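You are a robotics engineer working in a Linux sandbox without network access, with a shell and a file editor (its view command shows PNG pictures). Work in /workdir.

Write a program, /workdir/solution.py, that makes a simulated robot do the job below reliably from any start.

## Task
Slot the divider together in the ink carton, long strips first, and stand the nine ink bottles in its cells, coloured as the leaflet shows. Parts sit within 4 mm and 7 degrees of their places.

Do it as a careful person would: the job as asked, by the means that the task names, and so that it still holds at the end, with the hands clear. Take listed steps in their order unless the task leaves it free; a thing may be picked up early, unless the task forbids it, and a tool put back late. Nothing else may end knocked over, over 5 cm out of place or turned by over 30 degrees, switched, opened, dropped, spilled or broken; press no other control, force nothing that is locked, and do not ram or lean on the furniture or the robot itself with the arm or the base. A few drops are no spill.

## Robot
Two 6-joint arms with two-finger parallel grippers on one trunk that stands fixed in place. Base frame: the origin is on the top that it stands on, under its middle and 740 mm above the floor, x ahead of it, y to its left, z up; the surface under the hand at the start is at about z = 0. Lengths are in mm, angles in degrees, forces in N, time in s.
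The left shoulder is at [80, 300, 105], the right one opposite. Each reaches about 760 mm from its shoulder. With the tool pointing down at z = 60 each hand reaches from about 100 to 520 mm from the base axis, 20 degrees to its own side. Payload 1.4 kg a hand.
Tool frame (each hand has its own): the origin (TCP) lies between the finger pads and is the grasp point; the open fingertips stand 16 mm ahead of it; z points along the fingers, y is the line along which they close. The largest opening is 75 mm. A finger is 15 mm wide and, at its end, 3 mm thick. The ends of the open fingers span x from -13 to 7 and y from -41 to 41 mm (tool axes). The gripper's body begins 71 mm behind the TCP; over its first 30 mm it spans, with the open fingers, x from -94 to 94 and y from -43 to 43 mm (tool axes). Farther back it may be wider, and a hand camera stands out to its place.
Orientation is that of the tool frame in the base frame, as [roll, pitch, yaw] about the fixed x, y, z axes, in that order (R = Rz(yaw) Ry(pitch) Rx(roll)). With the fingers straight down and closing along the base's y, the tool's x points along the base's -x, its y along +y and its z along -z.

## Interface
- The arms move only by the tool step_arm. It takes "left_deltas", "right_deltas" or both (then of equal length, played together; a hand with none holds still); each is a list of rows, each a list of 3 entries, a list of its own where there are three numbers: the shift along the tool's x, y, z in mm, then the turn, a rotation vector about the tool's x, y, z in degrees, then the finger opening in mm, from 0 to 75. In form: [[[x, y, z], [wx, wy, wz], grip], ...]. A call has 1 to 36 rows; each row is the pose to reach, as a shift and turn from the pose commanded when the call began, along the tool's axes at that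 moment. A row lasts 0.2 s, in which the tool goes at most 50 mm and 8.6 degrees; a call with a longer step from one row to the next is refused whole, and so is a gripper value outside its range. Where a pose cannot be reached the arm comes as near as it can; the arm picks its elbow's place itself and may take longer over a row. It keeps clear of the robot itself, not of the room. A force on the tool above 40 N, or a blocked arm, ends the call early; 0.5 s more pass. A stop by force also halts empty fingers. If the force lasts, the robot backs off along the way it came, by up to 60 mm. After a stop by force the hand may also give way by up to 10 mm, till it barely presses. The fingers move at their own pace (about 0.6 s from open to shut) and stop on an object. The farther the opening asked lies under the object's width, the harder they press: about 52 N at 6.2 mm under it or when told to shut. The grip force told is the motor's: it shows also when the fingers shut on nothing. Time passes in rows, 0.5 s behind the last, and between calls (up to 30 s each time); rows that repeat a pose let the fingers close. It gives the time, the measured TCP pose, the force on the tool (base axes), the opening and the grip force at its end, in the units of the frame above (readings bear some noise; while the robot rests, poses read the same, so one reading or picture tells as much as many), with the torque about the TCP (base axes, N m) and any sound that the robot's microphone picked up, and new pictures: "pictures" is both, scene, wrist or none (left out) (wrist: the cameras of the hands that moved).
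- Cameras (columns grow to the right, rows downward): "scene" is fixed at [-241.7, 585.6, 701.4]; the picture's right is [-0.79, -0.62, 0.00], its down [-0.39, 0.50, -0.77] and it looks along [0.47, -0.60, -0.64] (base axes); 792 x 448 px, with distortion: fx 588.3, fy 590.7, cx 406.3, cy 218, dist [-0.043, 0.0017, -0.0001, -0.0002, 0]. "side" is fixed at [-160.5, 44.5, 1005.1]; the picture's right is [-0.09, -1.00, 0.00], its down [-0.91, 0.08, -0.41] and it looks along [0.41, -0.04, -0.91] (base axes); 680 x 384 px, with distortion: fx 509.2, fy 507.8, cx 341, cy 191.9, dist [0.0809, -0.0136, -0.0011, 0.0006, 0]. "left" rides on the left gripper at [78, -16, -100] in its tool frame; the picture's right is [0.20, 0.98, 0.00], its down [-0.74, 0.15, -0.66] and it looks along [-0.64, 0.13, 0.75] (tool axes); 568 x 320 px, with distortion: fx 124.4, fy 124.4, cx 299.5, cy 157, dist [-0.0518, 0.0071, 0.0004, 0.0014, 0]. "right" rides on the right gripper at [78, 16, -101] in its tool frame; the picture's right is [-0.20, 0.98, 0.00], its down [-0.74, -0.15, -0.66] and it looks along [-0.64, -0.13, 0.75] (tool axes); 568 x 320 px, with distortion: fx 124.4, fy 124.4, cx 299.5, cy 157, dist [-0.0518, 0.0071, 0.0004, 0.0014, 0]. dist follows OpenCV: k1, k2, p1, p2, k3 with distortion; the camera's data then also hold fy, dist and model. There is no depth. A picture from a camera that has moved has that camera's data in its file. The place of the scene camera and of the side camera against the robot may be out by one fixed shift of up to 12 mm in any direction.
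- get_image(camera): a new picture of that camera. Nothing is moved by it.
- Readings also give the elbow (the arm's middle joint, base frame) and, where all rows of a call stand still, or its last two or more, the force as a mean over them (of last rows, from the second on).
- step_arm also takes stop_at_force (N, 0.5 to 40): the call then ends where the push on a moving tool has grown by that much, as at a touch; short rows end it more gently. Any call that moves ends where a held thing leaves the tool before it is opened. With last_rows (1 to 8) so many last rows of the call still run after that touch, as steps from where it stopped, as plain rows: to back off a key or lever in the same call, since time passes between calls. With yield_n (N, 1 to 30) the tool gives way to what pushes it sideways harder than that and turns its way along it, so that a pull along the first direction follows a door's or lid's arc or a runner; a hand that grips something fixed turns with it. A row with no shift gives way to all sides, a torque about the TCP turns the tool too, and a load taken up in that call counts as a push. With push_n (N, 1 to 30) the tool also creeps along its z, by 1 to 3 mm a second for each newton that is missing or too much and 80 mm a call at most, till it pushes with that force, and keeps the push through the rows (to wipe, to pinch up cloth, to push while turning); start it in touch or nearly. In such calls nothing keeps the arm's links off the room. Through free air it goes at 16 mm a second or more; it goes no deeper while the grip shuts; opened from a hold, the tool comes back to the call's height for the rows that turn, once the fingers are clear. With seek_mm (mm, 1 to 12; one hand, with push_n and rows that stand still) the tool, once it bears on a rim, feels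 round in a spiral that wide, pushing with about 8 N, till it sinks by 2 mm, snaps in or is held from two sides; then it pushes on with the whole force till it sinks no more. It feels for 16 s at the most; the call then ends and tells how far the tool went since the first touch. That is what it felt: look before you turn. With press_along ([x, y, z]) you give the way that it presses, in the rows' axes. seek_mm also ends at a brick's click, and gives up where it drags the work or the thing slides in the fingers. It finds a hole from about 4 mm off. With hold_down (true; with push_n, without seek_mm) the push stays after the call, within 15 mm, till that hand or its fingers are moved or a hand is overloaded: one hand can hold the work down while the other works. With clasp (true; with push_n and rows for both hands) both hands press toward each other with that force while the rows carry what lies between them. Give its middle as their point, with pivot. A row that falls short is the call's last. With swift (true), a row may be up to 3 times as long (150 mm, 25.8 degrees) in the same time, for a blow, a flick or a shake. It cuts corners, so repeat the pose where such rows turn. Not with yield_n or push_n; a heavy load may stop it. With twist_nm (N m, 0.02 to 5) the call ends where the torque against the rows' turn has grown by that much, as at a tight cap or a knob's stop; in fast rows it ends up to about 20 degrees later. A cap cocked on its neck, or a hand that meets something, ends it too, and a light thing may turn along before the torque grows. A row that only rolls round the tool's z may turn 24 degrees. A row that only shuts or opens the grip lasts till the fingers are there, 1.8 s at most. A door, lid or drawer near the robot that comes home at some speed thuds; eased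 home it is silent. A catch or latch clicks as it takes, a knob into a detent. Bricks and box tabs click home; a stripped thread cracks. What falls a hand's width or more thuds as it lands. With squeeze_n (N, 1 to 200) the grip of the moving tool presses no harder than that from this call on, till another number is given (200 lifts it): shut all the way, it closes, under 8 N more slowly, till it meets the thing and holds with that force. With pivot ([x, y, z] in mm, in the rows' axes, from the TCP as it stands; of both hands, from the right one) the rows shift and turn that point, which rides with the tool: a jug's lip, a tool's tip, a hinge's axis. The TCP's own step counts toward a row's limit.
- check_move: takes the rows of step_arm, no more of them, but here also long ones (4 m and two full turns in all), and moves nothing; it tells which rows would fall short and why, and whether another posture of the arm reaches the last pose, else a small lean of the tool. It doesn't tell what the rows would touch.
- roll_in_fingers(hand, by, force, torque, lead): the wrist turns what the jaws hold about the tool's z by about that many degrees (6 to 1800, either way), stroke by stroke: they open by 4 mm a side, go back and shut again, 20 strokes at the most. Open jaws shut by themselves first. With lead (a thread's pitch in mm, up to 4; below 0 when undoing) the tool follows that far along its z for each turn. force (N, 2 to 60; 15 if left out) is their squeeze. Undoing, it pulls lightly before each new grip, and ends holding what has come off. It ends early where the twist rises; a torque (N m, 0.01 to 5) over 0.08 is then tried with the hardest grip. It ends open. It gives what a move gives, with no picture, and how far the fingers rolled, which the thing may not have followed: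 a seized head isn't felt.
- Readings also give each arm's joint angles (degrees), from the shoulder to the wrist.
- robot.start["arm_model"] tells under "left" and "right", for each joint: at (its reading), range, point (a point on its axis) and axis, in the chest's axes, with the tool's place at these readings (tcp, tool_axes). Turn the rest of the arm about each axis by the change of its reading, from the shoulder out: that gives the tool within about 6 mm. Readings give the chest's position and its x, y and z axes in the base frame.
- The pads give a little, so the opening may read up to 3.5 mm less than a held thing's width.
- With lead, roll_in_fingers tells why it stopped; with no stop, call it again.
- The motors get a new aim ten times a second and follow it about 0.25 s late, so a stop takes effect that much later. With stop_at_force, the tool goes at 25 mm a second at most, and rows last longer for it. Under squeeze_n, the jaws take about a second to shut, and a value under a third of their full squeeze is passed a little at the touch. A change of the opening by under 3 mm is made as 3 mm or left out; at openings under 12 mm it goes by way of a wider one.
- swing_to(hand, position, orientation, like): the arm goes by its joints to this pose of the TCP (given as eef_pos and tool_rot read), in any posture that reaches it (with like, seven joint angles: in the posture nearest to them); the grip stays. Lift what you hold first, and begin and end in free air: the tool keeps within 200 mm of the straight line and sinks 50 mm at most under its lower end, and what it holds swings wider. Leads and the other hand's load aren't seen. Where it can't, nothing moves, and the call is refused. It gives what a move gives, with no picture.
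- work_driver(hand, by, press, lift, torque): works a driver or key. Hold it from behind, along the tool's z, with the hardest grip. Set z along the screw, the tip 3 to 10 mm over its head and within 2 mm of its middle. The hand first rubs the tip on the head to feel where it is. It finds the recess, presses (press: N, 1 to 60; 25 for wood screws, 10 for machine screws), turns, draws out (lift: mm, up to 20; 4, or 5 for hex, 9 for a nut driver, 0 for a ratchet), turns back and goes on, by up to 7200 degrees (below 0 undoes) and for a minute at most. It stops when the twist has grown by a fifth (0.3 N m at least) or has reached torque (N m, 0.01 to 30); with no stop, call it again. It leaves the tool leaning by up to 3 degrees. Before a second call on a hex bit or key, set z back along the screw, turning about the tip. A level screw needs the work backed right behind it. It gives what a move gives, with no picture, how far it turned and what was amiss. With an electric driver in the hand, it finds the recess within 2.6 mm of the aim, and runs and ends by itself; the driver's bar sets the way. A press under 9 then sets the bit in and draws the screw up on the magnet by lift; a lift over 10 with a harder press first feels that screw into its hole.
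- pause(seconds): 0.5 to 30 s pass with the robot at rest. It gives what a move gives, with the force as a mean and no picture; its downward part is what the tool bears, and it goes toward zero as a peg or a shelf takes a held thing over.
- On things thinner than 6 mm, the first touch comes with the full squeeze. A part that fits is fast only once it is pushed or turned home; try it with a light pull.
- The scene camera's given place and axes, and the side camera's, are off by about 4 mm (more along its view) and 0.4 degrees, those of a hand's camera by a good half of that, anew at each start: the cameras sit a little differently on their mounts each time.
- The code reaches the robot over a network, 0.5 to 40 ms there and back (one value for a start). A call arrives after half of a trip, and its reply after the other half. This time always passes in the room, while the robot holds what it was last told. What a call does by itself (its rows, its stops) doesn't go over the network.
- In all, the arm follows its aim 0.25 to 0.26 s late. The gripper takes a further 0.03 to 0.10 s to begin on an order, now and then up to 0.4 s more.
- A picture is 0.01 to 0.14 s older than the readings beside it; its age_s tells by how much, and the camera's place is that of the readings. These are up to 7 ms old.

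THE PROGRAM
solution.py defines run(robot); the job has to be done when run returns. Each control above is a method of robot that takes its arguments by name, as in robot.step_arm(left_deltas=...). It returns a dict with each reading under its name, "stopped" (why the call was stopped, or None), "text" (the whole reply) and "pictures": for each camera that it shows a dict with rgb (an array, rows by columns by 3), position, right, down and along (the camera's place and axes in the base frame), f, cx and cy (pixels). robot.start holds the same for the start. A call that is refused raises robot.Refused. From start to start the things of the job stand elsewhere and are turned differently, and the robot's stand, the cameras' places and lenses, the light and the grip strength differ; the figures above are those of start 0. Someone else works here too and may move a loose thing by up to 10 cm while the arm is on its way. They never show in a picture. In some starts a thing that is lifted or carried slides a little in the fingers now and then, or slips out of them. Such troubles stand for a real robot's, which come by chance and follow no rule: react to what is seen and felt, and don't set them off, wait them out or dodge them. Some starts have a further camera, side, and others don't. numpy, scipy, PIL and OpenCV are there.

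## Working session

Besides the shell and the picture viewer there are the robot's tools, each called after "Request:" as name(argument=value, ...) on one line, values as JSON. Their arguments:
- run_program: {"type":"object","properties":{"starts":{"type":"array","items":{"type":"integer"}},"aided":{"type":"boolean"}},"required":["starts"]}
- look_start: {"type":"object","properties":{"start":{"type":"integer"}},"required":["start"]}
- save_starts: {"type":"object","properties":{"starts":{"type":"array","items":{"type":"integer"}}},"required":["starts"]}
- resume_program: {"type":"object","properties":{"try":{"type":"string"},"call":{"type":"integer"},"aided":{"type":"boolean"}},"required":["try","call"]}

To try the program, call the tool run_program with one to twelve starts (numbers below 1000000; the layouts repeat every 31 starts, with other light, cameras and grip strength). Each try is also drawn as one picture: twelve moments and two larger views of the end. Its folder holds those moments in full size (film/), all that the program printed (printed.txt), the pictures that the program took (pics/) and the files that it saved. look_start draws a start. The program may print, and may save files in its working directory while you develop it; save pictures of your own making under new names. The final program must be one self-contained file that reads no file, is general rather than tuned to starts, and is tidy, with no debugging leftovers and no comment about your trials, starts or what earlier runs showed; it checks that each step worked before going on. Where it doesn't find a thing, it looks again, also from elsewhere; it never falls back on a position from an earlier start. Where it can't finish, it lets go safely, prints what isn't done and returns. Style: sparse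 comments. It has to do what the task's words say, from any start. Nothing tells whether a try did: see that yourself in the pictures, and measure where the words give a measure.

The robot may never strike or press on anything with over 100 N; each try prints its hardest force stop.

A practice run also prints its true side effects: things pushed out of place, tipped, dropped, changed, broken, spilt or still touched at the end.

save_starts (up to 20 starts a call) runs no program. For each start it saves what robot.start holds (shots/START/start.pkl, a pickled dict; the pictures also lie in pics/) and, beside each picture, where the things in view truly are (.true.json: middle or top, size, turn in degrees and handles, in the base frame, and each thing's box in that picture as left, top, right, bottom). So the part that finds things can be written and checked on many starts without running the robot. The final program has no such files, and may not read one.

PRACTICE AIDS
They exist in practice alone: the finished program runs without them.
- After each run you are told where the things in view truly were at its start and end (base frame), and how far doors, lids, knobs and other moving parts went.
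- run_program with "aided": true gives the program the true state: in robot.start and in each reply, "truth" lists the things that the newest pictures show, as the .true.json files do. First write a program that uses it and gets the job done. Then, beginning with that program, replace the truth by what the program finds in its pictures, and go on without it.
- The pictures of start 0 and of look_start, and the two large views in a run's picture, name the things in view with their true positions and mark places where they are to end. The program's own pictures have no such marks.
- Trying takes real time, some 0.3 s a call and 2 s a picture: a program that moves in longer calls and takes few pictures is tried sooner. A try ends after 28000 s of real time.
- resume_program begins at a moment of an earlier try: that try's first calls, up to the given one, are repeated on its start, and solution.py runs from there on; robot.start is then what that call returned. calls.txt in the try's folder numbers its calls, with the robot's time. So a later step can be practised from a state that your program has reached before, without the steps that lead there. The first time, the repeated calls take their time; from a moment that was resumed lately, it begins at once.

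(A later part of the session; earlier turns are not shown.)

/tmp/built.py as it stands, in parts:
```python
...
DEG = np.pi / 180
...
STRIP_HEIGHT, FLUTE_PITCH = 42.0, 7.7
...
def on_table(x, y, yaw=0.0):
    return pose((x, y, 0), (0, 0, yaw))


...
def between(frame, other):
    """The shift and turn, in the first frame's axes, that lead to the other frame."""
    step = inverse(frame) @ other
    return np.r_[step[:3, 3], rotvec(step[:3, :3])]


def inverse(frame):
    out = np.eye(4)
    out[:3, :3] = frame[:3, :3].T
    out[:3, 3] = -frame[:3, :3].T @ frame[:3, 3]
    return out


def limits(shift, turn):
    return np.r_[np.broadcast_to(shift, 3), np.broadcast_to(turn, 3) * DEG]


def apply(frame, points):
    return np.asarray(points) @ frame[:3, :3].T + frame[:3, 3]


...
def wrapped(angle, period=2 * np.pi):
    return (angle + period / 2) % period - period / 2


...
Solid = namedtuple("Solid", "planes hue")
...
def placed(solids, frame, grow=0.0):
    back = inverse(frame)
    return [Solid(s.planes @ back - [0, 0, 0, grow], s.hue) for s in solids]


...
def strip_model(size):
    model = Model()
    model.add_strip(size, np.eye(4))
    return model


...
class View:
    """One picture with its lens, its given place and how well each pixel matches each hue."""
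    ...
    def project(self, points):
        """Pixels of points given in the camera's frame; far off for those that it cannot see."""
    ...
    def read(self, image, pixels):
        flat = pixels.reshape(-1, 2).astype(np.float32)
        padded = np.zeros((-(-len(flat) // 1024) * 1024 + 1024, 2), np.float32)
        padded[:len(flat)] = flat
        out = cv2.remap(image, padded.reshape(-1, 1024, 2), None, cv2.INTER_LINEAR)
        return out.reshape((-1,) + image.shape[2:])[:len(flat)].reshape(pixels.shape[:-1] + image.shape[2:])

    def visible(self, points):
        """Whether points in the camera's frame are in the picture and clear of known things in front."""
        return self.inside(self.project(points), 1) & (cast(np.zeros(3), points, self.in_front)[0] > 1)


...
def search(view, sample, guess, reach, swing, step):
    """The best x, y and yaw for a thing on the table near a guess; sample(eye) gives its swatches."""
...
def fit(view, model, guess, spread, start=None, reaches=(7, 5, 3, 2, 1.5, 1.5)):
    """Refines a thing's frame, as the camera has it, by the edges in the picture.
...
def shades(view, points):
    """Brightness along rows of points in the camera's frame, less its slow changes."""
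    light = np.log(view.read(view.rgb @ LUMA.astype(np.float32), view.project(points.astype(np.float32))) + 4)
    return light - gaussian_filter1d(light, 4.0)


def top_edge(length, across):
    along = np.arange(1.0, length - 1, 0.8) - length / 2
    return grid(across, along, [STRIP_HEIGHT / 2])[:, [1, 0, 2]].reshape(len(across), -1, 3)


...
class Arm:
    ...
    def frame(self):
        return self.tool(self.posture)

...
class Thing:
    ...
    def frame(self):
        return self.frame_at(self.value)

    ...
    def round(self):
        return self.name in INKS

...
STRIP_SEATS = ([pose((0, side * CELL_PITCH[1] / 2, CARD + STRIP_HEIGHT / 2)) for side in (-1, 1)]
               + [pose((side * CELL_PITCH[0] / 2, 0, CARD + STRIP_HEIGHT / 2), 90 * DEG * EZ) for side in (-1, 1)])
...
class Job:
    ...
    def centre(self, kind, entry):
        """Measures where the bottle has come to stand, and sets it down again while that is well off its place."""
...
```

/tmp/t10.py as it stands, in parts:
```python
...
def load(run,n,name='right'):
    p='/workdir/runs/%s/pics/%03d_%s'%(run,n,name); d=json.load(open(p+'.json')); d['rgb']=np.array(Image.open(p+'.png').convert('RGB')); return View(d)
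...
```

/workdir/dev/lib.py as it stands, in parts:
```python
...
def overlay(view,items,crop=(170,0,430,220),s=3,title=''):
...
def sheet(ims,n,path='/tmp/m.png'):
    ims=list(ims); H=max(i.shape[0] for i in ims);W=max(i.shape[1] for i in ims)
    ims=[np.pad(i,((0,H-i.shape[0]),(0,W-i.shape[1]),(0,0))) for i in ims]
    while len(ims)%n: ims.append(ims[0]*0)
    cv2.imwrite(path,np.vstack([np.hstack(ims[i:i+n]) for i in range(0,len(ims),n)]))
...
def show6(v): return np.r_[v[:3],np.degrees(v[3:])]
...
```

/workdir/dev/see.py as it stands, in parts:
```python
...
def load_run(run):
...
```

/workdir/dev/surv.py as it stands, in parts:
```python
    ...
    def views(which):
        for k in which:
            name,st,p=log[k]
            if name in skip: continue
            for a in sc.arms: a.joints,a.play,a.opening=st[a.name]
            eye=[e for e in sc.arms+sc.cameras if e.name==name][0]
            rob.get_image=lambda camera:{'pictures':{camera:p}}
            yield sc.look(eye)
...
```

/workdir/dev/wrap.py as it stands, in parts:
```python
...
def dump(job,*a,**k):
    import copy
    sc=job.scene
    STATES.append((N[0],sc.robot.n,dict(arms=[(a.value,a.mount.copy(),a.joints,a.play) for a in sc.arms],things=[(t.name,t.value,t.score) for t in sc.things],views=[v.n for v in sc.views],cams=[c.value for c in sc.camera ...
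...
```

```bash
cd /workdir; grep -h "grip (0.0" runs/02[1569]*/trace.txt | awk '{print $NF}' | sort -n | uniq -c | awk '{printf "%s:%s ",$2,$1}'; echo; grep -n "PLAN\|NOTE\|CHECK" runs/029_start221/trace.txt | cut -c1-200; n=$(grep -n "PLAN long" runs/029_start221/trace.txt | sed -n 2p | cut -d: -f1); sed -n "$((n+25)),\$p" runs/029_start221/trace.txt | cut -c1-200 | head -120
```

```text
3.2:1 3.3:6 3.4:44 3.5:40 3.6:46 3.7:3 3.8:1 25.5:8 25.6:13 25.7:13 25.8:21 25.9:20 26.0:5 26.1:3 26.2:3 26.4:1 26.5:1 26.6:10 26.7:24 26.8:46 26.9:45 27.0:81 27.1:8 27.2:12 27.3:1 27.4:2 35.9:2 36.0:1 36.1:1 36.8:2 37.2:2 37.4:2 37.6:1 40.9:1 
10: 100 PLAN long  call 18 right cost 1.5 tilt 10 x -3 pick 180 place -0 way [1. 0. 0.] angle 6 Thing [276.5 -35.3  -1.9]
68: 169 CHECK True pic 22 0.44
69: 172 PLAN long  call 57 right cost 1.2 tilt 0 x -4 pick 180 place -0 way [-1. -0. -0.] angle 6 Thing [274.5 -37.2  -1.9]
111: 217 CHECK True pic 33 0.77
113: 218 CHECK True pic 34 0.63
114: 220 PLAN short  call 86 right cost 1.5 tilt 30 x -1 pick 180 place -90 way [-0. -1.  0.] angle 7 Thing [275.4 -37.5  -1.9]
144: 247 NOTE first edge caught
173: 275 NOTE the short strip does not go down
210: 312 NOTE the short strip does not go down
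245: 346 NOTE the short strip does not go down
281: 379 NOTE the short strip does not go down
 198     steer 0.3 0.2 -0.3 -0.1 -0.4 -0.3 -0.1
 202       go#75 rows 12 err -0.8 0.7 -0.4 | 0.1 -0.3 0.4 -0.3 -0.1 0.4 F -0.2 -1.1 2.2
 203   pic 30 held 0.95 -0.0 -0.0 0.0 0.0 -0.0 0.0 w 3.6 
 203   pic 30 carton out 5.0 sup 0.99 n 187 surp 25 at 346.9 -240.9 94.4 | rel -0.4 23.3 56.8 -0.2 -4.5 -1.3 | true-est -0.5 -0.1 0.2 tilt 4
 203     depths 20.1 8.2
 206       go#77 rows 13 err 0.0 0.2 1.1 | 0.0 -0.4 0.1 -0.2 -0.0 0.5 F -0.3 -1.9 2.6
 207   pic 31 held 0.97 -0.0 -0.0 0.0 0.0 -0.0 -0.0 w 3.6 
 207   pic 31 carton out 0.8 sup 1.00 n 183 surp 1 at 346.3 -241.3 94.5 | rel 0.7 22.6 31.2 -0.4 -0.1 -0.6 | true-est -0.8 -0.5 0.8 tilt 1
 207     steer 0.9 0.7 -0.9 1.2 -0.4 -0.1 -0.6
 209       go#79 rows 2 err 0.3 0.7 1.1 | 0.1 -0.3 0.0 -0.1 -0.0 -0.0 F -0.2 -0.8 4.3
 210   pic 32 held 0.97 -0.0 -0.0 0.0 0.0 -0.0 -0.0 w 3.6 
 210   pic 32 carton out 0.2 sup 1.00 n 184 surp 0 at 346.1 -241.2 94.5 | rel 0.5 22.8 24.5 -0.3 -0.1 0.2 | true-est -1.5 0.4 0.5 tilt 0
 210     settled 0.5 -0.7 -0.5
 212     grip (20.0,) 19.5
 213       go#83 rows 7 err -0.9 -0.4 -0.1 | -0.0 -0.2 0.2 0.0 0.0 -0.1 F 0.6 -0.2 -3.1
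 214       go#84 rows 7 err -0.9 -0.1 -1.8 | 0.0 0.2 0.3 -0.1 -0.0 0.3 F -0.3 -2.3 -4.0
 217   pic 33 carton out 1.6 sup 0.80 n 192 surp 1 at 346.5 -241.8 94.6 | rel l(0.6 -27.2 25.0)0 l(-0.1 22.1 25.0)1
 217 CHECK True pic 33 0.77
 218   pic 34 carton out 0.8 sup 0.84 n 197 surp 1 at 347.4 -241.5 94.6 | rel l(0.6 -27.2 25.0)0 l(-0.1 22.1 25.0)1
 218 CHECK True pic 34 0.63
 220 PLAN short  call 86 right cost 1.5 tilt 30 x -1 pick 180 place -90 way [-0. -1.  0.] angle 7 Thing [275.4 -37.5  -1.9]
 222       go#87 rows 9 err -0.1 -1.4 2.3 | -0.1 -0.5 0.1 0.1 0.1 -0.5 F 5.7 3.3 3.7
 223   pic 35 stand out 4.4 sup 0.86 n 174 surp 20 at 275.8 -37.8 -106.3 | rel 3.6 22.0 118.0 0.6 1.1 -179.7
 224       go#89 rows 7 err -2.4 -0.1 -0.4 | 0.2 -0.1 0.2 0.2 0.1 0.9 F 0.6 -0.3 3.6
 225   pic 36 stand out 1.0 sup 0.85 n 158 surp 2 at 275.6 -38.1 -106.5 | rel 0.6 20.2 54.5 -0.1 0.5 179.3
 225     steer 0.6 -0.6 1.8 -0.5 0.3 0.1 -0.7
 225       go#91 rows 5 err 0.6 2.2 2.2 | 0.1 0.1 -0.5 0.1 -0.0 0.4 F -0.6 1.0 3.3
 226   pic 37 stand out 0.6 sup 0.86 n 141 surp 2 at 275.4 -38.2 -106.7 | rel -2.8 22.2 35.0 -0.5 -0.1 -180.0
 227       go#93 rows 1 err 1.0 1.3 1.1 | 0.0 -0.1 0.1 -0.5 -0.1 -0.1 F -1.4 0.7 2.2
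 227       go#94 rows 1 err 0.1 -1.3 -0.4 | 0.0 0.0 0.0 0.2 0.3 0.0 F -1.7 -0.3 1.0
 227     steer 0.7 -1.1 -0.3 -0.0 -0.1 0.7 -0.2
 229     grip (0.0,) 3.4
 230   pic 38 held 1.00 -0.0 -0.0 0.0 -0.0 0.0 -0.0 w 3.4 
 232       go#98 rows 6 err -0.3 -0.3 1.4 | -0.0 -0.0 -0.3 0.5 0.0 0.0 F 1.0 -0.3 -3.9
 233       go#99 rows 7 err 0.1 0.4 0.4 | -0.2 -0.2 0.2 -0.3 -0.4 0.1 F 0.2 0.3 -4.5
 236       go#100 rows 14 err -1.4 0.7 3.0 | 0.1 -0.7 0.0 0.2 0.1 0.6 F 5.2 1.3 3.1
 237   pic 39 held 0.91 -0.0 -0.0 0.0 -0.0 0.0 -0.0 w 3.4 
 238   pic 39 carton out 4.3 sup 1.00 n 139 surp 6 at 347.8 -242.7 94.6 | rel -23.0 0.9 120.4 -0.4 -1.2 -90.3 | true-est -0.0 0.1 0.6 tilt 1
 241       go#102 rows 6 err -1.5 1.3 -2.3 | 0.2 0.2 0.3 0.0 -0.1 -0.3 F -5.5 1.5 -4.0
 242   pic 40 held 0.92 -0.6 -0.0 0.0 -0.0 0.4 0.0 w 3.4 
 242   pic 40 carton out 0.5 sup 0.98 n 192 surp 0 at 347.1 -242.3 94.3 | rel -25.5 2.4 82.0 5.9 6.0 -89.2 | true-est -0.4 -0.2 0.0 tilt 7
 243       go#104 rows 1 err -0.3 0.3 -1.1 | -0.0 0.3 -0.1 0.1 -0.1 0.1 F 0.4 0.5 -3.3
 243     steer 0.5 -0.2 0.4 -1.1 0.0 0.4 -0.1
 244       go#105 rows 6 err 2.7 -1.5 4.9 | -0.1 -0.2 -0.8 0.3 0.3 -0.6 F 2.3 1.4 2.6
 245       go#106 rows 1 err 1.7 -1.2 2.4 | 0.0 -0.6 0.2 -0.6 0.5 -0.0 F -5.2 -0.9 1.8
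 246       go#107 rows 1 err 1.8 -1.0 2.5 | 0.0 -0.4 0.0 -0.4 0.5 0.2 F -3.6 -1.0 0.2
 246     steer 2.3 1.9 -1.3 2.7 -0.2 -0.3 -0.3
 247   pic 41 held 0.92 0.1 -0.0 -0.1 -0.0 -1.5 0.0 w 3.4 
 247   pic 41 carton out 0.6 sup 0.97 n 178 surp 7 at 347.1 -242.4 94.4 | rel -27.7 -2.0 73.3 3.7 3.9 -90.3 | true-est 0.4 -0.6 0.7 tilt 4
 247     depths 3.3 -8.1
 247 NOTE first edge caught
 249       go#109 rows 5 err 0.0 -0.1 -1.8 | -0.1 0.3 0.1 -0.1 -0.2 -0.4 F -6.1 0.2 -3.6
 249   pic 42 held 0.92 -0.0 -0.0 0.0 -0.0 -0.0 -0.0 w 3.4 
 250   pic 42 carton out 0.6 sup 1.00 n 194 surp 2 at 347.6 -242.3 94.4 | rel -26.7 2.1 82.3 5.6 5.5 -89.4 | true-est -0.4 -1.7 0.7 tilt 6
 250     steer 0.6 -0.4 -0.2 -1.6 0.0 0.3 0.5
 251       go#111 rows 6 err 0.7 -0.6 -1.2 | -0.0 0.3 -0.0 -0.1 0.2 0.1 F -0.4 -0.8 3.5
 251     steer 0.9 0.8 -0.7 -1.1 -0.1 0.1 -0.3
 252   pic 43 held 0.92 -0.0 -0.0 0.0 -0.0 0.0 0.0 w 3.4 
 252   pic 43 carton out 0.5 sup 0.99 n 194 surp 1 at 347.0 -242.3 94.5 | rel -27.2 0.3 69.6 5.4 5.6 -90.2 | true-est -0.1 -2.0 0.4 tilt 6
 252     depths 9.4 -7.0
 252     steer 0.8 1.3 -0.7 -1.1 -0.1 0.2 -0.4
 256       go#113 rows 12 err -0.1 0.2 -0.5 | -0.0 0.2 -0.1 0.1 -0.2 -0.7 F 5.0 0.7 1.6
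 256   pic 44 held 0.92 -0.0 -0.0 0.0 0.0 0.0 -0.0 w 3.4 
 258   pic 44 carton out 5.9 sup 0.92 n 170 surp 28 at 351.2 -242.4 95.4 | rel -25.9 -0.3 55.7 4.1 4.1 -90.2 | true-est -0.4 -0.9 0.3 tilt 4
 258     depths 21.3 9.1
 260       go#115 rows 6 err -0.4 0.3 1.6 | 0.2 -0.3 -0.1 0.3 0.1 -0.3 F 4.3 -1.7 2.0
 261   pic 45 held 0.92 -0.0 -0.0 0.0 -0.0 0.0 0.0 w 3.4 
 262   pic 45 carton out 0.4 sup 0.94 n 161 surp 1 at 351.5 -242.6 95.7 | rel -26.0 0.6 51.8 -0.3 0.1 -89.8 | true-est 0.7 -2.0 0.2 tilt 1
 262     steer 0.7 -0.6 0.5 1.8 -0.2 -0.1 0.2
 265       go#117 rows 10 err 9.3 1.6 18.2 | -0.0 -2.0 -1.3 -0.4 -0.3 -0.1 F -3.7 2.0 14.9
 266   pic 46 held 0.92 -0.5 -0.0 0.4 -0.0 1.1 0.0 w 3.4 
 266   pic 46 carton out 12.6 sup 0.96 n 154 surp 9 at 365.4 -240.8 95.9 | rel -26.0 1.5 43.0 -2.0 -2.4 -90.0 | true-est 0.9 -1.4 0.0 tilt 4
 269       go#119 rows 7 err 10.4 1.3 19.0 | -0.0 -2.5 -0.4 -1.8 -0.2 0.1 F -8.6 -0.8 12.3
 270   pic 47 held 0.91 -1.3 -0.0 0.5 0.0 2.2 0.0 w 3.4 
 270   pic 47 carton out 9.9 sup 0.72 n 126 surp 4 at 375.9 -239.8 96.0 | rel -26.1 -2.3 43.0 -2.0 -2.2 -90.0 | true-est -0.1 2.5 0.0 tilt 4
 274       go#121 rows 7 err 10.6 1.2 20.4 | -0.0 -2.4 -0.7 -1.6 -0.1 -0.3 F -6.9 0.2 13.0
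 275   pic 48 held 0.91 -0.1 -0.0 0.5 0.0 1.5 0.0 w 3.4 
 275   pic 48 carton out 0.5 sup 0.64 n 76 surp 1 at 376.1 -240.1 96.3 | rel -26.3 -13.4 43.4 -2.5 -2.4 -90.0 | true-est 0.2 13.6 -0.4 tilt 4
 275     settled 13.4 0.2 18.4
 275 NOTE the short strip does not go down
 279       go#124 rows 2 err 1.1 0.1 0.8 | 0.0 0.0 -0.1 -0.1 0.0 0.0 F -0.7 0.4 -4.6
 281       go#125 rows 8 err 0.7 0.6 -1.8 | 0.2 -0.1 0.6 -0.8 0.3 0.4 F -0.5 -1.0 -5.0
 283       go#126 rows 2 err -0.4 0.2 -1.9 | 0.1 0.6 -0.3 0.5 0.2 -0.1 F -5.6 1.2 -2.7
 283   pic 49 held 0.88 -0.1 -0.0 -0.3 0.0 0.4 0.0 w 3.4 
 284   pic 49 carton out 4.8 sup 1.00 n 134 surp 18 at 376.1 -242.4 94.8 | rel -23.9 2.0 110.5 1.1 1.5 -88.2 | true-est 0.7 -3.0 1.5 tilt 1
 287       go#128 rows 5 err 0.0 -1.2 3.2 | -0.1 -0.1 -0.7 0.8 0.3 0.4 F 5.3 1.6 2.3
 288   pic 50 held 0.89 -0.0 -0.0 0.0 -0.0 0.0 -0.0 w 3.4 
 288   pic 50 carton out 0.7 sup 0.96 n 133 surp 1 at 376.3 -242.9 94.6 | rel -27.5 -1.0 87.1 -5.4 -5.3 -90.2 | true-est 0.0 -2.6 0.9 tilt 8
 289       go#130 rows 1 err 3.1 0.0 -0.3 | 0.0 0.3 0.1 -1.0 0.1 0.0 F -1.4 -0.3 0.7
 289       go#131 rows 1 err 0.7 0.4 1.7 | 0.0 -0.2 -0.0 -0.2 -0.1 0.0 F 3.2 1.4 -0.6
 289     steer 1.0 1.3 0.0 2.2 0.2 -0.0 -0.2
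 291       go#132 rows 8 err 2.3 -0.8 1.3 | -0.0 0.0 -0.0 -0.6 0.2 -0.4 F 0.4 -1.2 2.9
 292       go#133 rows 1 err -1.0 0.1 -0.6 | 0.1 0.0 0.0 0.3 0.1 0.1 F 1.2 -1.7 2.0
 292     steer 0.6 -1.1 0.2 -0.5 0.0 0.3 -0.1
 293   pic 51 held 0.89 -0.0 -0.0 0.0 -0.0 0.0 -0.0 w 3.4 
 293   pic 51 carton out 1.4 sup 0.99 n 154 surp 2 at 375.8 -242.3 94.7 | rel -27.1 -0.2 70.8 -5.2 -5.2 -90.0 | true-est -0.1 -1.4 0.2 tilt 7
 293     depths 7.8 -7.7
 293     steer 0.4 -0.3 -0.6 -0.0 -0.0 0.2 -0.2
 296       go#135 rows 12 err -1.2 1.0 -0.3 | 0.1 -0.1 0.1 0.1 -0.1 0.2 F -5.6 -1.8 -3.5
 298   pic 52 held 0.89 -0.3 -0.0 0.4 -0.0 0.0 -0.0 w 3.4 
 298   pic 52 carton out 4.5 sup 0.98 n 148 surp 21 at 371.9 -243.8 93.9 | rel -24.2 3.1 57.2 -3.5 -3.9 -89.1 | true-est -0.7 -1.4 -0.2 tilt 5
 298     depths 19.2 8.2
 301       go#137 rows 6 err -0.8 0.0 -1.7 | -0.0 0.0 0.3 -0.2 0.0 0.3 F -1.0 0.5 4.1
 301   pic 53 held 0.90 -0.0 -0.0 0.0 -0.0 0.0 -0.0 w 3.4 
 302   pic 53 carton out 1.0 sup 0.98 n 154 surp 1 at 372.4 -244.4 94.0 | rel -25.6 1.6 48.1 0.2 0.1 -90.3 | true-est 0.6 -1.8 -0.1 tilt 1
 302     steer 0.9 -1.6 0.9 -1.9 0.1 0.2 -0.3
 305       go#139 rows 9 err 0.5 0.3 5.4 | -0.1 -0.9 -0.3 0.5 -0.3 -0.4 F -3.1 1.4 6.7
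 306   pic 54 held 0.89 -0.0 -0.0 0.0 -0.0 -0.0 -0.0 w 3.4 
 306   pic 54 carton out 2.3 sup 0.92 n 154 surp 6 at 374.4 -243.9 93.9 | rel -26.7 1.5 29.1 -0.5 -0.5 -89.5 | true-est 0.6 -1.6 -0.1 tilt 1
 308       go#141 rows 2 err -0.1 -0.2 5.6 | -0.1 -1.3 0.1 0.2 -0.1 0.0 F -4.9 -1.7 6.6
 308   pic 55 held 0.88 -0.6 -0.0 0.0 0.0 0.4 -0.0 w 3.4 
 309   pic 55 carton out 1.6 sup 0.90 n 150 surp 3 at 375.9 -243.8 93.8 | rel -26.6 1.8 29.2 -0.3 -0.6 -89.9 | true-est -0.4 -1.9 -0.2 tilt 1
 311       go#143 rows 2 err 0.4 0.1 5.5 | -0.1 -1.1 0.0 0.1 -0.1 0.1 F -5.7 -1.9 6.0
 312   pic 56 held 0.90 0.2 -0.0 0.4 -0.0 0.0 0.0 w 3.4 
 312   pic 56 carton out 2.5 sup 0.87 n 146 surp 7 at 378.2 -243.3 93.6 | rel -26.6 1.3 29.4 -0.6 -0.9 -89.8 | true-est -0.5 -1.4 -0.4 tilt 1
 312     settled -1.3 -0.1 4.4
 312 NOTE the short strip does not go down
 316       go#146 rows 6 err -0.9 -0.1 0.7 | -0.0 -0.4 0.2 0.0 -0.0 -0.0 F 1.1 -1.7 -5.1
 318       go#147 rows 6 err -1.6 0.9 1.7 | -0.0 -0.6 0.3 0.0 -0.5 -0.4 F 0.3 -0.7 -4.1
 319       go#148 rows 1 err -1.4 1.3 0.2 | 0.1 -0.1 -0.0 0.3 -0.2 0.1 F -4.2 -2.6 -3.4
```

```bash
cd /workdir; sed -n 28,96p runs/029_start221/trace.txt | grep -v "held 0.9" | cut -c1-180; python - <<'E'
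import re,glob,numpy as np
A=[];B=[];B1=[]
for d in sorted(glob.glob('/workdir/runs/0[12]*/trace.txt')):
    L=open(d).read().split('\n'); one=two=None
    for l in L:
        if 'PLAN short' in l: break
        m=re.findall(r'l\((\S+) (\S+) 25.0\)(\d+)',l)
        if len(m)==1 and one is None: one=float(m[0][1])
        if len(m)==2: two=sorted(float(x[1]) for x in m)
    if one is not None and two: A.append((one+23.5,two[0]+23.5,two[1]-23.5)); B.append(d[14:26]+(' NOGO' if 'does not go down' in '\n'.join(L) else ''))
A=np.array(A); print(len(A),A.mean(0),A.std(0))
for a,b in zip(A,B):
    if abs(a).max()>1.7 or 'NOGO' in b: print(b,a.round(1))
E
```

```text
 135   pic 14 carton out 1.0 sup 0.98 n 241 surp 4 at 346.0 -239.4 93.3 | rel -0.5 -24.7 86.5 -0.6 5.6 0.4 | true-est -1.2 -0.3 0.5 tilt 5
 136       go#34 rows 1 err 0.7 -0.5 2.0 | 0.0 -0.4 0.0 -0.1 0.2 -0.0 F -1.0 -1.2 1.3
 137       go#35 rows 1 err 0.8 0.3 -0.3 | 0.0 0.1 0.0 -0.2 0.0 0.1 F -1.1 -0.5 1.8
 137     steer 0.8 -0.4 -1.0 -0.5 -0.1 -0.0 -0.4
 138       go#36 rows 7 err 0.6 2.3 -0.4 | 0.4 -0.1 0.2 -0.5 -0.0 -0.1 F 0.0 -0.7 3.5
 139       go#37 rows 1 err -0.4 -0.2 -0.0 | 0.0 0.0 0.0 0.1 0.0 0.0 F -2.6 -2.0 1.4
 139     steer 0.4 0.1 0.6 -0.1 -0.1 0.5 0.0
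 141   pic 15 carton out 0.4 sup 0.97 n 215 surp 0 at 346.1 -239.2 93.4 | rel -1.0 -22.7 70.7 -0.1 6.5 -0.1 | true-est -0.6 -0.2 0.3 tilt 6
 141     depths 8.9 -8.5
 141     steer 0.5 -0.3 0.8 -0.2 -0.1 0.5 -0.1
 144       go#39 rows 12 err 0.9 0.7 -0.3 | 0.1 0.4 -0.4 0.2 0.1 -0.0 F 7.3 3.3 1.7
 146   pic 16 carton out 1.4 sup 0.72 n 160 surp 5 at 346.8 -238.9 93.8 | rel 6.5 -23.4 56.2 0.3 4.3 -0.3 | true-est -5.5 0.2 -0.2 tilt 4
 146     depths 20.5 9.0
 149       go#41 rows 13 err 2.0 2.0 -1.0 | 0.4 0.6 -0.5 -0.1 0.2 -0.1 F 0.8 0.8 3.7
 151   pic 17 carton out 1.8 sup 0.92 n 199 surp 5 at 346.9 -237.3 93.3 | rel 0.3 -25.8 29.6 -0.1 0.2 0.8 | true-est -0.0 0.7 0.4 tilt 1
 152       go#43 rows 1 err -0.7 -0.1 0.0 | 0.0 0.0 0.0 0.2 -0.0 -0.1 F -1.4 -0.1 0.2
 152     steer 0.6 -0.1 0.6 -0.4 0.5 0.2 0.1
 153       go#44 rows 2 err 2.4 0.8 3.6 | 0.1 0.0 -0.9 0.5 0.1 0.3 F 0.7 1.0 2.4
 155   pic 18 carton out 0.3 sup 0.91 n 194 surp 0 at 347.2 -237.2 93.5 | rel 0.4 -25.9 27.2 -0.3 0.0 -0.4 | true-est -0.2 0.8 0.8 tilt 1
 156       go#46 rows 2 err 1.8 0.4 1.3 | 0.1 -0.1 -0.2 -0.1 0.1 -0.1 F 2.6 0.7 3.0
 158   pic 19 carton out 0.3 sup 0.89 n 196 surp 0 at 347.0 -237.2 93.3 | rel 0.4 -25.7 24.7 -0.4 0.0 0.3 | true-est -0.1 0.6 0.3 tilt 1
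 158     settled 0.4 -2.2 -0.3
 160       go#48 rows 2 err 3.9 1.0 1.6 | 0.1 0.4 -0.8 0.0 0.1 0.0 F 0.5 -0.5 -2.3
 161   pic 20 carton out 0.5 sup 0.94 n 224 surp 1 at 347.1 -237.2 93.4 | rel 0.7 -27.2 31.3 -0.3 0.0 -0.1 | true-est -0.6 0.2 0.7 tilt 1
 162       go#50 rows 1 err -0.7 -0.2 0.1 | 0.0 -0.0 0.0 0.2 0.0 0.0 F -1.0 -1.0 -1.5
 162     steer 0.7 -0.1 0.7 1.4 0.6 0.2 -0.1
 163       go#51 rows 2 err 1.5 0.3 1.9 | 0.0 -0.0 -0.4 0.3 0.1 -0.2 F 3.0 1.6 2.7
 164   pic 21 carton out 0.2 sup 0.94 n 203 surp 0 at 347.0 -237.2 93.3 | rel 0.3 -25.2 25.5 -0.3 0.0 0.4 | true-est -0.1 0.1 0.5 tilt 1
 164     settled 0.3 -1.7 0.5
 166     grip (20.0,) 19.5
 167       go#55 rows 7 err -0.2 -0.0 -0.5 | -0.0 0.3 -0.3 0.3 0.0 -0.0 F 0.3 -0.6 -4.2
 168       go#56 rows 7 err 0.4 -0.5 0.7 | -0.1 -0.1 0.0 -0.1 0.1 0.2 F -0.9 0.6 -3.2
 169   pic 22 carton out 0.7 sup 0.94 n 248 surp 1 at 347.8 -237.5 93.5 | rel l(0.1 -27.1 25.0)0
 169 CHECK True pic 22 0.44
 172 PLAN long  call 57 right cost 1.2 tilt 0 x -4 pick 180 place -0 way [-1. -0. -0.] angle 6 Thing [274.5 -37.2  -1.9]
 175       go#58 rows 11 err 1.4 2.4 0.3 | 0.1 0.5 -0.7 0.1 -0.0 -0.7 F -4.0 -7.2 -3.4
 176   pic 23 stand out 4.6 sup 0.81 n 207 surp 13 at 275.6 -36.4 -106.5 | rel -2.0 -24.6 116.0 -7.0 2.4 -179.0
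 178       go#60 rows 7 err -1.7 0.1 1.1 | 0.1 -0.1 -0.1 0.3 -0.1 0.9 F -1.1 1.1 2.7
 178   pic 24 stand out 1.2 sup 0.83 n 192 surp 3 at 275.8 -37.1 -106.7 | rel -0.2 -22.9 55.6 0.1 0.1 179.2
 178     steer 0.4 0.2 0.9 0.6 0.0 -0.0 -0.8
 179       go#62 rows 5 err -0.5 0.3 0.1 | 0.0 -0.1 0.1 -0.1 -0.0 0.4 F -0.8 -0.1 3.2
 180   pic 25 stand out 0.7 sup 0.86 n 184 surp 2 at 275.8 -36.9 -106.9 | rel -0.6 -22.2 33.1 0.4 -0.1 179.7
 180     steer 0.4 0.6 0.2 0.1 -0.1 -0.3 -0.3
 183     grip (0.0,) 3.6
 184   pic 26 held 1.00 -0.0 -0.0 0.0 0.0 -0.0 0.0 w 3.6 
 186       go#67 rows 6 err -0.8 -1.4 -2.1 | -0.0 0.5 -0.1 0.4 -0.0 -0.1 F 1.3 1.9 -2.6
 187       go#68 rows 7 err 0.4 -1.6 -1.4 | -0.1 0.2 0.2 0.1 0.3 -0.0 F 0.7 -0.1 -3.3
 190       go#69 rows 10 err -1.6 -0.6 1.1 | -0.0 -0.1 -0.2 0.4 -0.0 0.6 F 5.7 2.9 3.0
 191   pic 27 carton out 2.3 sup 0.99 n 209 surp 3 at 349.0 -237.1 93.3 | rel -0.0 25.0 117.7 -0.2 -0.1 -0.3 | true-est -2.1 1.2 0.3 tilt 0
 195       go#71 rows 6 err 0.5 -0.1 1.7 | 0.1 0.1 -0.4 0.4 0.3 -0.2 F 5.4 4.0 2.5
 196   pic 28 carton out 0.7 sup 1.00 n 222 surp 1 at 347.2 -237.1 93.3 | rel -0.0 22.6 85.8 -0.1 -5.8 0.4 | true-est -1.4 0.5 0.2 tilt 6
 196     steer 0.8 -0.5 -0.9 2.0 -0.1 0.2 0.4
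 197       go#73 rows 7 err -0.0 0.4 -0.6 | -0.0 -0.3 0.4 -0.5 -0.2 0.0 F 0.3 1.9 2.7
 197     steer 0.6 0.4 -0.1 -0.7 -0.3 -0.3 -0.0
 198   pic 29 carton out 0.7 sup 0.98 n 189 surp 2 at 347.4 -236.7 93.4 | rel 0.9 23.2 70.8 -0.4 -6.3 -0.2 | true-est -1.3 -0.2 0.2 tilt 6
 198     depths 8.5 -8.4
 198     steer 0.3 0.2 -0.3 -0.1 -0.4 -0.3 -0.1
 202       go#75 rows 12 err -0.8 0.7 -0.4 | 0.1 -0.3 0.4 -0.3 -0.1 0.4 F -0.2 -1.1 2.2
70 [-0.23571429 -0.15428571 -0.00428571] [1.04799614 1.1154353  1.13331823]
016_start13/ [0.3 0.3 2.8]
017_start1/t NOGO [ 0.2 -0.2 -1.1]
017_start3/t [ 1.1  1.1 -3.1]
017_start4/t NOGO [-1.6 -0.6 -0.5]
017_start5/t NOGO [-1.  -0.8 -0.2]
018_start1/t [ 1.6  2.  -1.1]
018_start10/ [-0.5 -0.5  2.5]
018_start3/t [0.8 1.  1.8]
018_start5/t [-2.8 -2.8 -0.2]
019_start14/ NOGO [ 0.2 -0.8 -0.2]
019_start2/t [-1.8 -1.7 -0.3]
020_start39/ [-2.5 -2.5 -1.5]
020_start43/ [-2.5 -2.5 -0.5]
021_start54/ NOGO [ 0.4  0.3 -1.3]
021_start58/ [1.5 2.5 2.5]
024_start207 [0.5 0.5 2.5]
026_start222 [-1.8 -0.8  1. ]
029_start221 NOGO [-3.6 -3.7 -1.4]
029_start224 [ 0.1 -0.8 -2. ]
```

```bash
cd /workdir/dev; cat > /tmp/e4.py <<'E'
from see import *
import re,os
D=[]
def pic(v): return dict(rgb=v.rgb.astype(np.uint8),f=v.focal[0],fy=v.focal[1],cx=v.centre[0]+.5,cy=v.centre[1]+.5,dist=v.dist,right=v.frame[:3,0],down=v.frame[:3,1],along=v.frame[:3,2],position=v.frame[:3,3])
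for d in sorted(glob.glob('/workdir/runs/02[1569]*')):
    try: views,fits=load_run(os.path.basename(d))
    except Exception as e: continue
    L=open(d+'/trace.txt').read().split('\n'); k=-1; yaw=0; lastpic=None; todo=[]
    for l in L:
        if 'PLAN short' in l: break
        if 'PLAN long' in l: first=True
        m=re.search(r'pic (\d+) carton out .* at \S+ \S+ (\S+)',l)
        if m: yaw=float(m.group(2))*DEG; lastpic=int(m.group(1))
        if 'grip (20.0' in l: k+=1; todo.append(('held',lastpic,k,yaw))
        m=re.search(r'CHECK True pic (\d+)',l)
        if m and first: todo.append(('above',int(m.group(1)),k,yaw)); first=False
    for tag,n,k,yaw in todo:
        v=views[n]; f=[x for x in fits if x[0]==n and x[1]=='carton']
        if not(f and v.truth and k<2): continue
        c=[t for t in v.truth if t['name']=='ink carton']
        if not c: continue
        c=c[0]; C=on_table(*c['centre'][:2],yaw+wrapped(c['yaw']*DEG-yaw,np.pi))
        ps=[np.r_[apply(inverse(C),t['centre'])-STRIP_SEATS[k][:3,3],wrapped(t['yaw']-c['yaw'],180)] for t in v.truth if 'long' in t['name']]
        p=min(ps,key=lambda p:np.linalg.norm(p[:3]))
        _,_,model,fr,front,_=f[-1]
        if tag=='held': front=[x for x in fits if x[0]==n and x[1]=='held'][0][4]
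        else: front=front+placed(model.solids,fr)
        D.append((os.path.basename(d),tag,k,n,pic(v),fr,[tuple(s) for s in front],p))
print(len(D)); pickle.dump(D,open('/tmp/e4.pkl','wb'))
E
PYTHONPATH=.:$PYTHONPATH python /tmp/e4.py
cat > /tmp/e5.py <<'E'
from lib import *
import pickle
D=pickle.load(open('/tmp/e4.pkl','rb')); R={}; M=strip_model('long')
for name,tag,k,n,pic,fr,front,p in D:
    v=View(pic); v.in_front=[Solid(*s) for s in front]; seat=fr@STRIP_SEATS[k]
    for key,lim in dict(a=((1,2.5,.2),(.3,.01,1.5)),b=((1,2.5,.2),(.3,.01,.7))).items():
        f=fit(v,M,seat,np.diag(limits(*lim)**2)); o=show6(between(seat,f.frame)); R.setdefault((tag,key),[]).append(np.r_[o[1]-p[1],o[5]-p[3],f.support,f.count,p[1],o[1],o[5]])
for key,r in R.items():
    r=np.array(r); print(key,len(r),'mean',r[:,:2].mean(0),'sd',r[:,:2].std(0),'max',abs(r[:,:2]).max(0),'sup',np.percentile(r[:,2],[1,10,50]),np.percentile(r[:,3],[1,10,50]),'truth sd',r[:,4].std().round(2), 'est sd',r[:,5:].std(0))
    print(r[abs(r[:,0])>1.3].round(1))
E
PYTHONPATH=.:$PYTHONPATH python /tmp/e5.py
```

```text
148
('held', 'a') 74 mean [-0.36 -0.04] sd [1.15 0.6 ] max [2.2  1.63] sup [0.07 0.09 0.15] [ 7.73  8.   11.  ] truth sd 0.94 est sd [1.27 0.44]
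[[-1.5  0.1  0.2  9.   1.5 -0.1  0.1]
 [ 1.3  0.3  0.1  8.  -0.5  0.8  0.3]
 [-1.8 -0.3  0.2 13.   1.4 -0.3 -0.3]
 [-1.5  0.   0.1 13.  -0.5 -2.   0. ]
 [-2.1 -1.6  0.2 12.   1.4 -0.7 -0.6]
 [-1.6 -0.5  0.2 13.   2.6  1.  -0.5]
 [ 1.3  0.5  0.1  8.  -0.5  0.8  0.5]
 [-1.4  0.5  0.2 12.   0.5 -0.9  0.5]
 [ 1.7 -1.3  0.1 11.  -0.5  1.2 -0.3]
 [ 1.8 -0.2  0.1  9.  -0.5  1.3 -0.2]
 [-1.7  0.3  0.1 10.   1.  -0.7  0.3]
 [ 2.2 -0.4  0.2 12.  -0.5  1.7 -0.4]
 [-1.6  0.5  0.1 12.   0.4 -1.2  0.5]
 [-1.4 -0.4  0.5 23.  -1.5 -2.9 -0.4]
 [-2.   0.1  0.2  9.   1.  -1.   0.1]
 [-1.8 -0.9  0.2 17.   0.6 -1.2 -0.9]
 [ 1.4 -0.5  0.2 10.  -0.5  0.9  0.5]
 [-1.4 -0.8  0.1 12.  -0.5 -1.9 -0.8]
 [-1.4  0.4  0.1 11.  -1.5 -2.9 -0.6]
 [ 1.5 -0.4  0.1  9.  -0.5  1.   0.6]
 [ 1.7 -0.7  0.1 11.  -0.5  1.2  0.3]
 [-1.3  0.6  0.2 13.   1.4  0.1  0.6]
 [-1.6  0.3  0.1  9.   0.8 -0.7  0.3]
 [-1.4 -1.   0.2 11.   1.1 -0.3  0. ]
 [-1.6  0.5  0.2 10.  -1.  -2.6  0.5]
 [ 1.9  0.   0.1 10.  -0.5  1.4  0. ]]
('held', 'b') 74 mean [-0.36 -0.06] sd [1.19 0.55] max [2.09 1.35] sup [0.07 0.09 0.14] [ 8.  8. 11.] truth sd 0.94 est sd [1.31 0.22]
[[-1.6  0.1  0.2  9.   1.5 -0.1  0.1]
 [-1.4 -0.8  0.2  9.  -0.5 -1.9  0.2]
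 [ 1.5  0.2  0.1  8.  -0.5  1.   0.2]
 [-1.6 -0.2  0.2 13.   1.4 -0.2 -0.2]
 [-1.5  0.   0.1 13.  -0.5 -2.   0. ]
 [-1.9 -1.4  0.2 12.   1.4 -0.5 -0.4]
 [-1.3 -0.3  0.2 13.   2.6  1.2 -0.3]
 [ 1.6  0.1  0.1  8.  -0.5  1.1  0.1]
 [-1.6  0.2  0.2 12.   0.5 -1.2  0.2]
 [ 1.5 -1.1  0.1 11.  -0.5  1.  -0.1]
 [ 1.9 -0.1  0.1  9.  -0.5  1.4 -0.1]
 [ 1.4  0.3  0.2 11.   0.7  2.1  0.3]
 [-1.9  0.1  0.1 10.   1.  -0.9  0.1]
 [-1.5  0.1  0.1  8.   1.6  0.1  0.1]
 [ 2.  -0.2  0.2 12.  -0.5  1.5 -0.2]
 [-1.7  0.3  0.1 12.   0.4 -1.3  0.3]
 [-1.3 -0.2  0.5 23.  -1.5 -2.8 -0.2]
 [-2.1  0.1  0.2  9.   1.  -1.1  0.1]
 [-1.6 -0.6  0.2 17.   0.6 -1.  -0.6]
 [ 1.6 -0.8  0.2 10.  -0.5  1.1  0.2]
 [ 1.8 -0.7  0.1  9.  -0.5  1.3  0.3]
 [ 1.9 -0.9  0.1 11.  -0.5  1.4  0.1]
 [-1.6  0.3  0.2 12.   1.4 -0.2  0.3]
 [-1.7  0.1  0.1  9.   0.8 -0.9  0.1]
 [-1.5  0.2  0.2 13.  -0.3 -1.8  0.2]
 [-1.4 -1.   0.2 11.   1.1 -0.3  0. ]
 [-1.8  0.3  0.2  9.  -1.  -2.7  0.3]
 [ 1.9  0.   0.1 10.  -0.5  1.4  0. ]]
('above', 'a') 74 mean [-0.57  0.08] sd [1.41 0.54] max [2.45 1.46] sup [0.06 0.08 0.09] [15.19 18.3  22.  ] truth sd 1.06 est sd [1.61 0.44]
[[-2.   0.2  0.1 22.   0.5 -1.5  0.2]
 [-1.7 -0.3  0.1 25.  -0.3 -2.  -0.3]
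 [-1.5  0.4  0.1 20.   0.4 -1.1  0.4]
 [-1.7 -0.6  0.1 18.  -0.5 -2.2  0.4]
 [-1.3  0.2  0.1 30.  -0.3 -1.6  0.2]
 [-1.5  0.   0.1 22.   1.5  0.   0. ]
 [-1.4  0.5  0.4 33.  -0.5 -1.9  0.5]
 [-1.8 -0.2  0.1 25.   0.4 -1.4 -0.2]
 [-1.9 -0.7  0.2 24.  -1.3 -3.2 -0.7]
 [-1.8 -0.4  0.1 20.   1.5 -0.3 -0.4]
 [-1.7 -0.3  0.1 19.  -0.7 -2.4  0.7]
 [-1.4 -0.7  0.1 26.  -0.5 -2.   0.3]
 [-1.9 -0.2  0.2 20.   2.7  0.8 -0.2]
 [-1.6  0.5  0.2 26.  -1.5 -3.2 -0.5]
 [ 1.7 -0.3  0.1 16.  -1.5  0.2 -0.3]
 [ 1.5  0.7  0.1 19.  -0.5  1.   0.7]
 [-1.7  0.5  0.1 22.   0.5 -1.2  0.5]
 [ 1.4 -0.9  0.1 19.  -0.5  0.9  0.1]
 [ 1.6 -0.4  0.3 25.  -1.5  0.1  0.6]
 [ 1.5 -0.1  0.1 29.  -0.5  1.  -0.1]
 [ 1.9 -0.2  0.1 22.  -0.5  1.4 -0.2]
 [ 1.5  0.   0.2 23.   0.5  2.  -1. ]
 [ 1.5  0.2  0.1 16.   0.2  1.7  0.2]
 [-2.4  0.   0.1 21.   1.  -1.4  0. ]
 [-1.9 -0.4  0.1 21.   0.5 -1.4 -0.4]
 [-1.9  0.2  0.1 19.   1.6 -0.3  0.2]
 [-1.4  0.2  0.1 20.  -1.  -2.4  0.2]
 [-1.5  0.9  0.1 22.  -0.2 -1.7 -0.1]
 [ 1.7  0.1  0.3 31.  -0.5  1.2 -0.9]
 [ 2.1 -0.8  0.2 23.  -0.5  1.6  0.2]
 [-2.3  0.4  0.1 22.   0.4 -1.8  0.4]
 [-1.5  0.3  0.1 20.   1.  -0.5  0.3]
 [-2.3  0.1  0.1 20.   1.  -1.3  0.1]
 [-1.7 -0.5  0.1 20.   0.1 -1.6  0.5]
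 [-2.  -0.7  0.1 29.   0.6 -1.4 -0.7]
 [ 1.9 -0.7  0.1 19.  -1.5  0.4 -0.7]
 [ 2.1 -0.7  0.1 21.  -0.5  1.7  0.3]
 [-1.4 -0.1  0.2 22.  -0.5 -1.9 -0.1]
 [-1.4  1.5  0.2 23.  -1.5 -2.9  0.5]
 [ 1.6 -0.7  0.1 18.  -0.5  1.1  0.3]
 [ 2.1 -0.5  0.1 24.  -0.5  1.6  0.5]
 [-1.7  0.3  0.1 24.   1.4 -0.3  0.3]
 [-1.4  0.7  0.1 23.  -0.5 -1.8 -0.3]
 [-2.4  0.2  0.1 21.   1.  -1.4  0.2]
 [-1.4  0.5  0.1 25.  -1.4 -2.8  0.5]
 [-1.8 -0.1  0.1 23.   1.1 -0.7 -0.1]
 [-1.8  0.3  0.1 21.  -1.  -2.7  0.3]
 [-1.8  0.4  0.1 17.   0.1 -1.7  0.4]]
('above', 'b') 74 mean [-0.54  0.01] sd [1.49 0.5 ] max [2.48 1.19] sup [0.06 0.08 0.09] [15.19 18.   22.  ] truth sd 1.06 est sd [1.69 0.25]
[[-2.1  0.2  0.1 22.   0.5 -1.5  0.2]
 [-1.6 -0.2  0.1 26.  -0.3 -1.9 -0.2]
 [-1.7  0.2  0.1 18.   0.4 -1.3  0.2]
 [-1.8 -0.8  0.1 18.  -0.5 -2.3  0.2]
 [-1.4  0.2  0.1 30.  -0.3 -1.6  0.2]
 [ 1.8  0.3  0.1 16.  -0.5  1.3  0.3]
 [-1.5  0.   0.1 22.   1.5  0.   0. ]
 [-1.5  0.3  0.4 32.  -0.5 -2.   0.3]
 [-1.8 -0.2  0.1 25.   0.4 -1.4 -0.2]
 [-1.8 -0.5  0.2 24.  -1.3 -3.1 -0.5]
 [-1.7 -0.2  0.1 20.   1.5 -0.2 -0.2]
 [-2.  -0.5  0.3 32.  -0.7 -2.7  0.5]
 [ 1.6  0.3  0.5 50.   1.5  3.1 -0.7]
 [-1.5 -0.8  0.1 26.  -0.5 -2.   0.2]
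 [-1.8 -0.1  0.2 20.   2.7  0.8 -0.1]
 [-1.4  1.1  0.1 13.   0.5 -0.9  0.1]
 [ 1.5 -0.2  0.1 16.  -1.5  0.  -0.2]
 [ 1.9  0.2  0.1 17.  -0.5  1.4  0.2]
 [-1.8  0.3  0.1 22.   0.5 -1.3  0.3]
 [ 1.4 -0.9  0.1 19.  -0.5  0.9  0.1]
 [ 1.9 -0.7  0.3 24.  -1.5  0.3  0.3]
 [ 1.5 -0.1  0.1 29.  -0.5  1.1 -0.1]
 [ 2.  -0.1  0.1 21.  -0.5  1.5 -0.1]
 [ 2.   0.6  0.2 22.   0.5  2.5 -0.4]
 [ 1.5  0.1  0.1 16.   0.2  1.8  0.1]
 [-2.4  0.   0.1 21.   1.  -1.4  0. ]
 [-1.7 -0.3  0.1 21.   0.5 -1.2 -0.3]
 [-1.9  0.1  0.1 19.   1.6 -0.4  0.1]
 [-1.5  0.1  0.1 20.  -1.  -2.5  0.1]
 [-1.5  0.9  0.1 22.  -0.2 -1.7 -0.1]
 [ 1.5  0.5  0.2 30.  -0.5  0.9 -0.5]
 [ 2.1 -0.9  0.2 23.  -0.5  1.6  0.1]
 [-2.3  0.2  0.1 22.   0.4 -1.9  0.2]
 [-1.6  0.2  0.1 20.   1.  -0.6  0.2]
 [-2.3  0.1  0.1 21.   1.  -1.3  0.1]
 [-1.8 -0.8  0.1 20.   0.1 -1.8  0.2]
 [-1.9 -0.5  0.1 28.   0.6 -1.3 -0.5]
 [ 1.7 -0.4  0.1 18.  -1.5  0.2 -0.4]
 [ 2.2 -0.8  0.1 21.  -0.5  1.8  0.2]
 [-1.3 -0.1  0.2 22.  -0.5 -1.9 -0.1]
 [-1.7  1.2  0.2 23.  -1.5 -3.2  0.2]
 [ 1.7 -0.8  0.1 17.  -0.5  1.1  0.2]
 [ 2.2 -0.6  0.1 24.  -0.5  1.7  0.4]
 [-1.8  0.2  0.1 24.   1.4 -0.4  0.2]
 [-1.3  0.8  0.1 23.  -0.5 -1.8 -0.2]
 [-2.5  0.1  0.1 21.   1.  -1.5  0.1]
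 [-1.7  0.2  0.2 28.  -1.4 -3.1  0.2]
 [-1.8 -0.   0.1 23.   1.1 -0.6 -0. ]
 [-1.8  0.2  0.1 21.  -1.  -2.8  0.2]
 [-2.1  0.1  0.1 18.   0.1 -2.   0.1]
 [ 1.4  0.2  0.2 26.   0.5  1.9  0.2]]
```

```bash
cd /workdir/dev; cat > /tmp/e5.py <<'E'
from lib import *
import pickle
D=pickle.load(open('/tmp/e4.pkl','rb')); R={}
def prof(view,length,frame,span=4):
    across=np.arange(-6.5,6.6,0.5)
    points=top_edge(length,across); seen=apply(frame,points); mid=len(across)//2
    pixels=view.project(seen[mid])
    clear=view.visible(seen[mid]*0.99)&(np.linalg.norm(np.gradient(pixels,axis=0),axis=1)>0.36)
    if clear.sum()<30: return None
    light=shades(view,seen); ripple=(light[span:]-light[:-span])*clear
    wave=ripple*np.exp(2j*np.pi*points[0,:,0]/FLUTE_PITCH)
    tuned=2*abs(gaussian_filter1d(wave,10.0))**2/gaussian_filter1d(clear+1e-6,10.0)
    return (across[span:]+across[:-span])/2,tuned[:,clear].sum(1),(gaussian_filter1d(ripple**2,10.0)[:,clear]+0.002).sum(1),points[0,clear,0].mean()
for name,tag,k,n,pic,fr,front,p in D:
    v=View(pic); v.in_front=[Solid(*s) for s in front]; seat=fr@STRIP_SEATS[k]
    for span in (4,5,6):
        r=prof(v,153,seat,span)
        if r is None: print('none',name,tag); continue
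        a,t,e,x=r
        for key,q in (('raw',t),('norm',t/e)):
            w=np.maximum(q-0.4*q.max(),0); R.setdefault((tag,span,key),[]).append([a@w/w.sum()-p[1]-x*p[3]*DEG*0,a[q.argmax()]-p[1],p[1],(t/e).max(),x,a@w/w.sum()])
for key,r in R.items():
    r=np.array(r); print(key,len(r),'mean',r[:,:2].mean(0),'sd',r[:,:2].std(0),'max',abs(r[:,:2]).max(0),'x',r[:,4].mean().round(),r[:,4].std().round(),'slope',np.polyfit(r[:,5],r[:,2],1),'est sd',r[:,5].std().round(2))
E
PYTHONPATH=.:$PYTHONPATH python /tmp/e5.py
```

```text
('held', 4, 'raw') 74 mean [-0.3  -0.06] sd [1.   0.73] max [2.   1.53] x -18.0 39.0 slope [0.46 0.11] est sd 1.16
('held', 4, 'norm') 74 mean [-0.53 -0.76] sd [1.75 2.23] max [2.78 3.55] x -18.0 39.0 slope [0.16 0.04] est sd 1.8
('held', 5, 'raw') 74 mean [-0.34 -0.09] sd [1.13 0.68] max [2.07 1.3 ] x -18.0 39.0 slope [0.37 0.09] est sd 1.25
('held', 5, 'norm') 74 mean [-0.54 -0.73] sd [1.8  2.52] max [2.88 3.8 ] x -18.0 39.0 slope [0.15 0.04] est sd 1.84
('held', 6, 'raw') 74 mean [-0.39 -0.15] sd [1.31 1.25] max [2.27 3.48] x -18.0 39.0 slope [0.28 0.07] est sd 1.4
('held', 6, 'norm') 74 mean [-0.52 -0.76] sd [1.8  2.73] max [2.94 4.05] x -18.0 39.0 slope [0.14 0.03] est sd 1.82
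('above', 4, 'raw') 74 mean [-0.47 -0.25] sd [1.15 1.01] max [2.27 4.01] x -6.0 14.0 slope [0.44 0.14] est sd 1.39
('above', 4, 'norm') 74 mean [-0.63 -0.58] sd [1.83 1.8 ] max [3.02 4.02] x -6.0 14.0 slope [0.2  0.03] est sd 1.93
('above', 5, 'raw') 74 mean [-0.5  -0.18] sd [1.21 0.76] max [2.36 3.23] x -6.0 14.0 slope [0.42 0.13] est sd 1.42
('above', 5, 'norm') 74 mean [-0.63 -0.72] sd [1.86 2.24] max [3.08 4.26] x -6.0 14.0 slope [0.19 0.01] est sd 1.93
('above', 6, 'raw') 74 mean [-0.52 -0.16] sd [1.26 0.72] max [2.44 2.98] x -6.0 14.0 slope [0.39 0.12] est sd 1.45
('above', 6, 'norm') 74 mean [-0.61 -0.8 ] sd [1.84 2.61] max [3.13 5.01] x -6.0 14.0 slope [0.18 0.  ] est sd 1.86
```

```bash
cd /workdir/dev; cat >> /tmp/e5.py <<'E'
print()
P=[];Q=[]
for name,tag,k,n,pic,fr,front,p in D:
    if tag!='held': continue
    v=View(pic); v.in_front=[Solid(*s) for s in front]; seat=fr@STRIP_SEATS[k]; side=np.sign(inverse(seat)[1,3])
    a,t,e,x=prof(v,153,seat,5); P.append(np.interp(np.arange(-4,4.1,.5),(a-p[1])[::int(side)]*side,t[::int(side)]/t.max()))
    Q.append([(a[t.argmax()]-p[1])*side,side])
print(np.mean(P,0).round(2)); Q=np.array(Q); print(Q[:,0].mean(),Q[:,0].std(),Q[:,1].mean())
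ims=[]
for name,tag,k,n,pic,fr,front,p in D[::19][:8]:
    v=View(pic); ims.append(overlay(v,[],(220,20,380,260),2.5,name+tag))
sheet(ims,4)
E
PYTHONPATH=.:$PYTHONPATH python /tmp/e5.py | tail -3
```

```text
[0.16 0.31 0.42 0.41 0.32 0.35 0.53 0.7  0.66 0.44 0.23 0.13 0.11 0.11 0.09 0.06 0.03]
-0.3065229127642894 0.6104944669054875 0.21621621621621623
```

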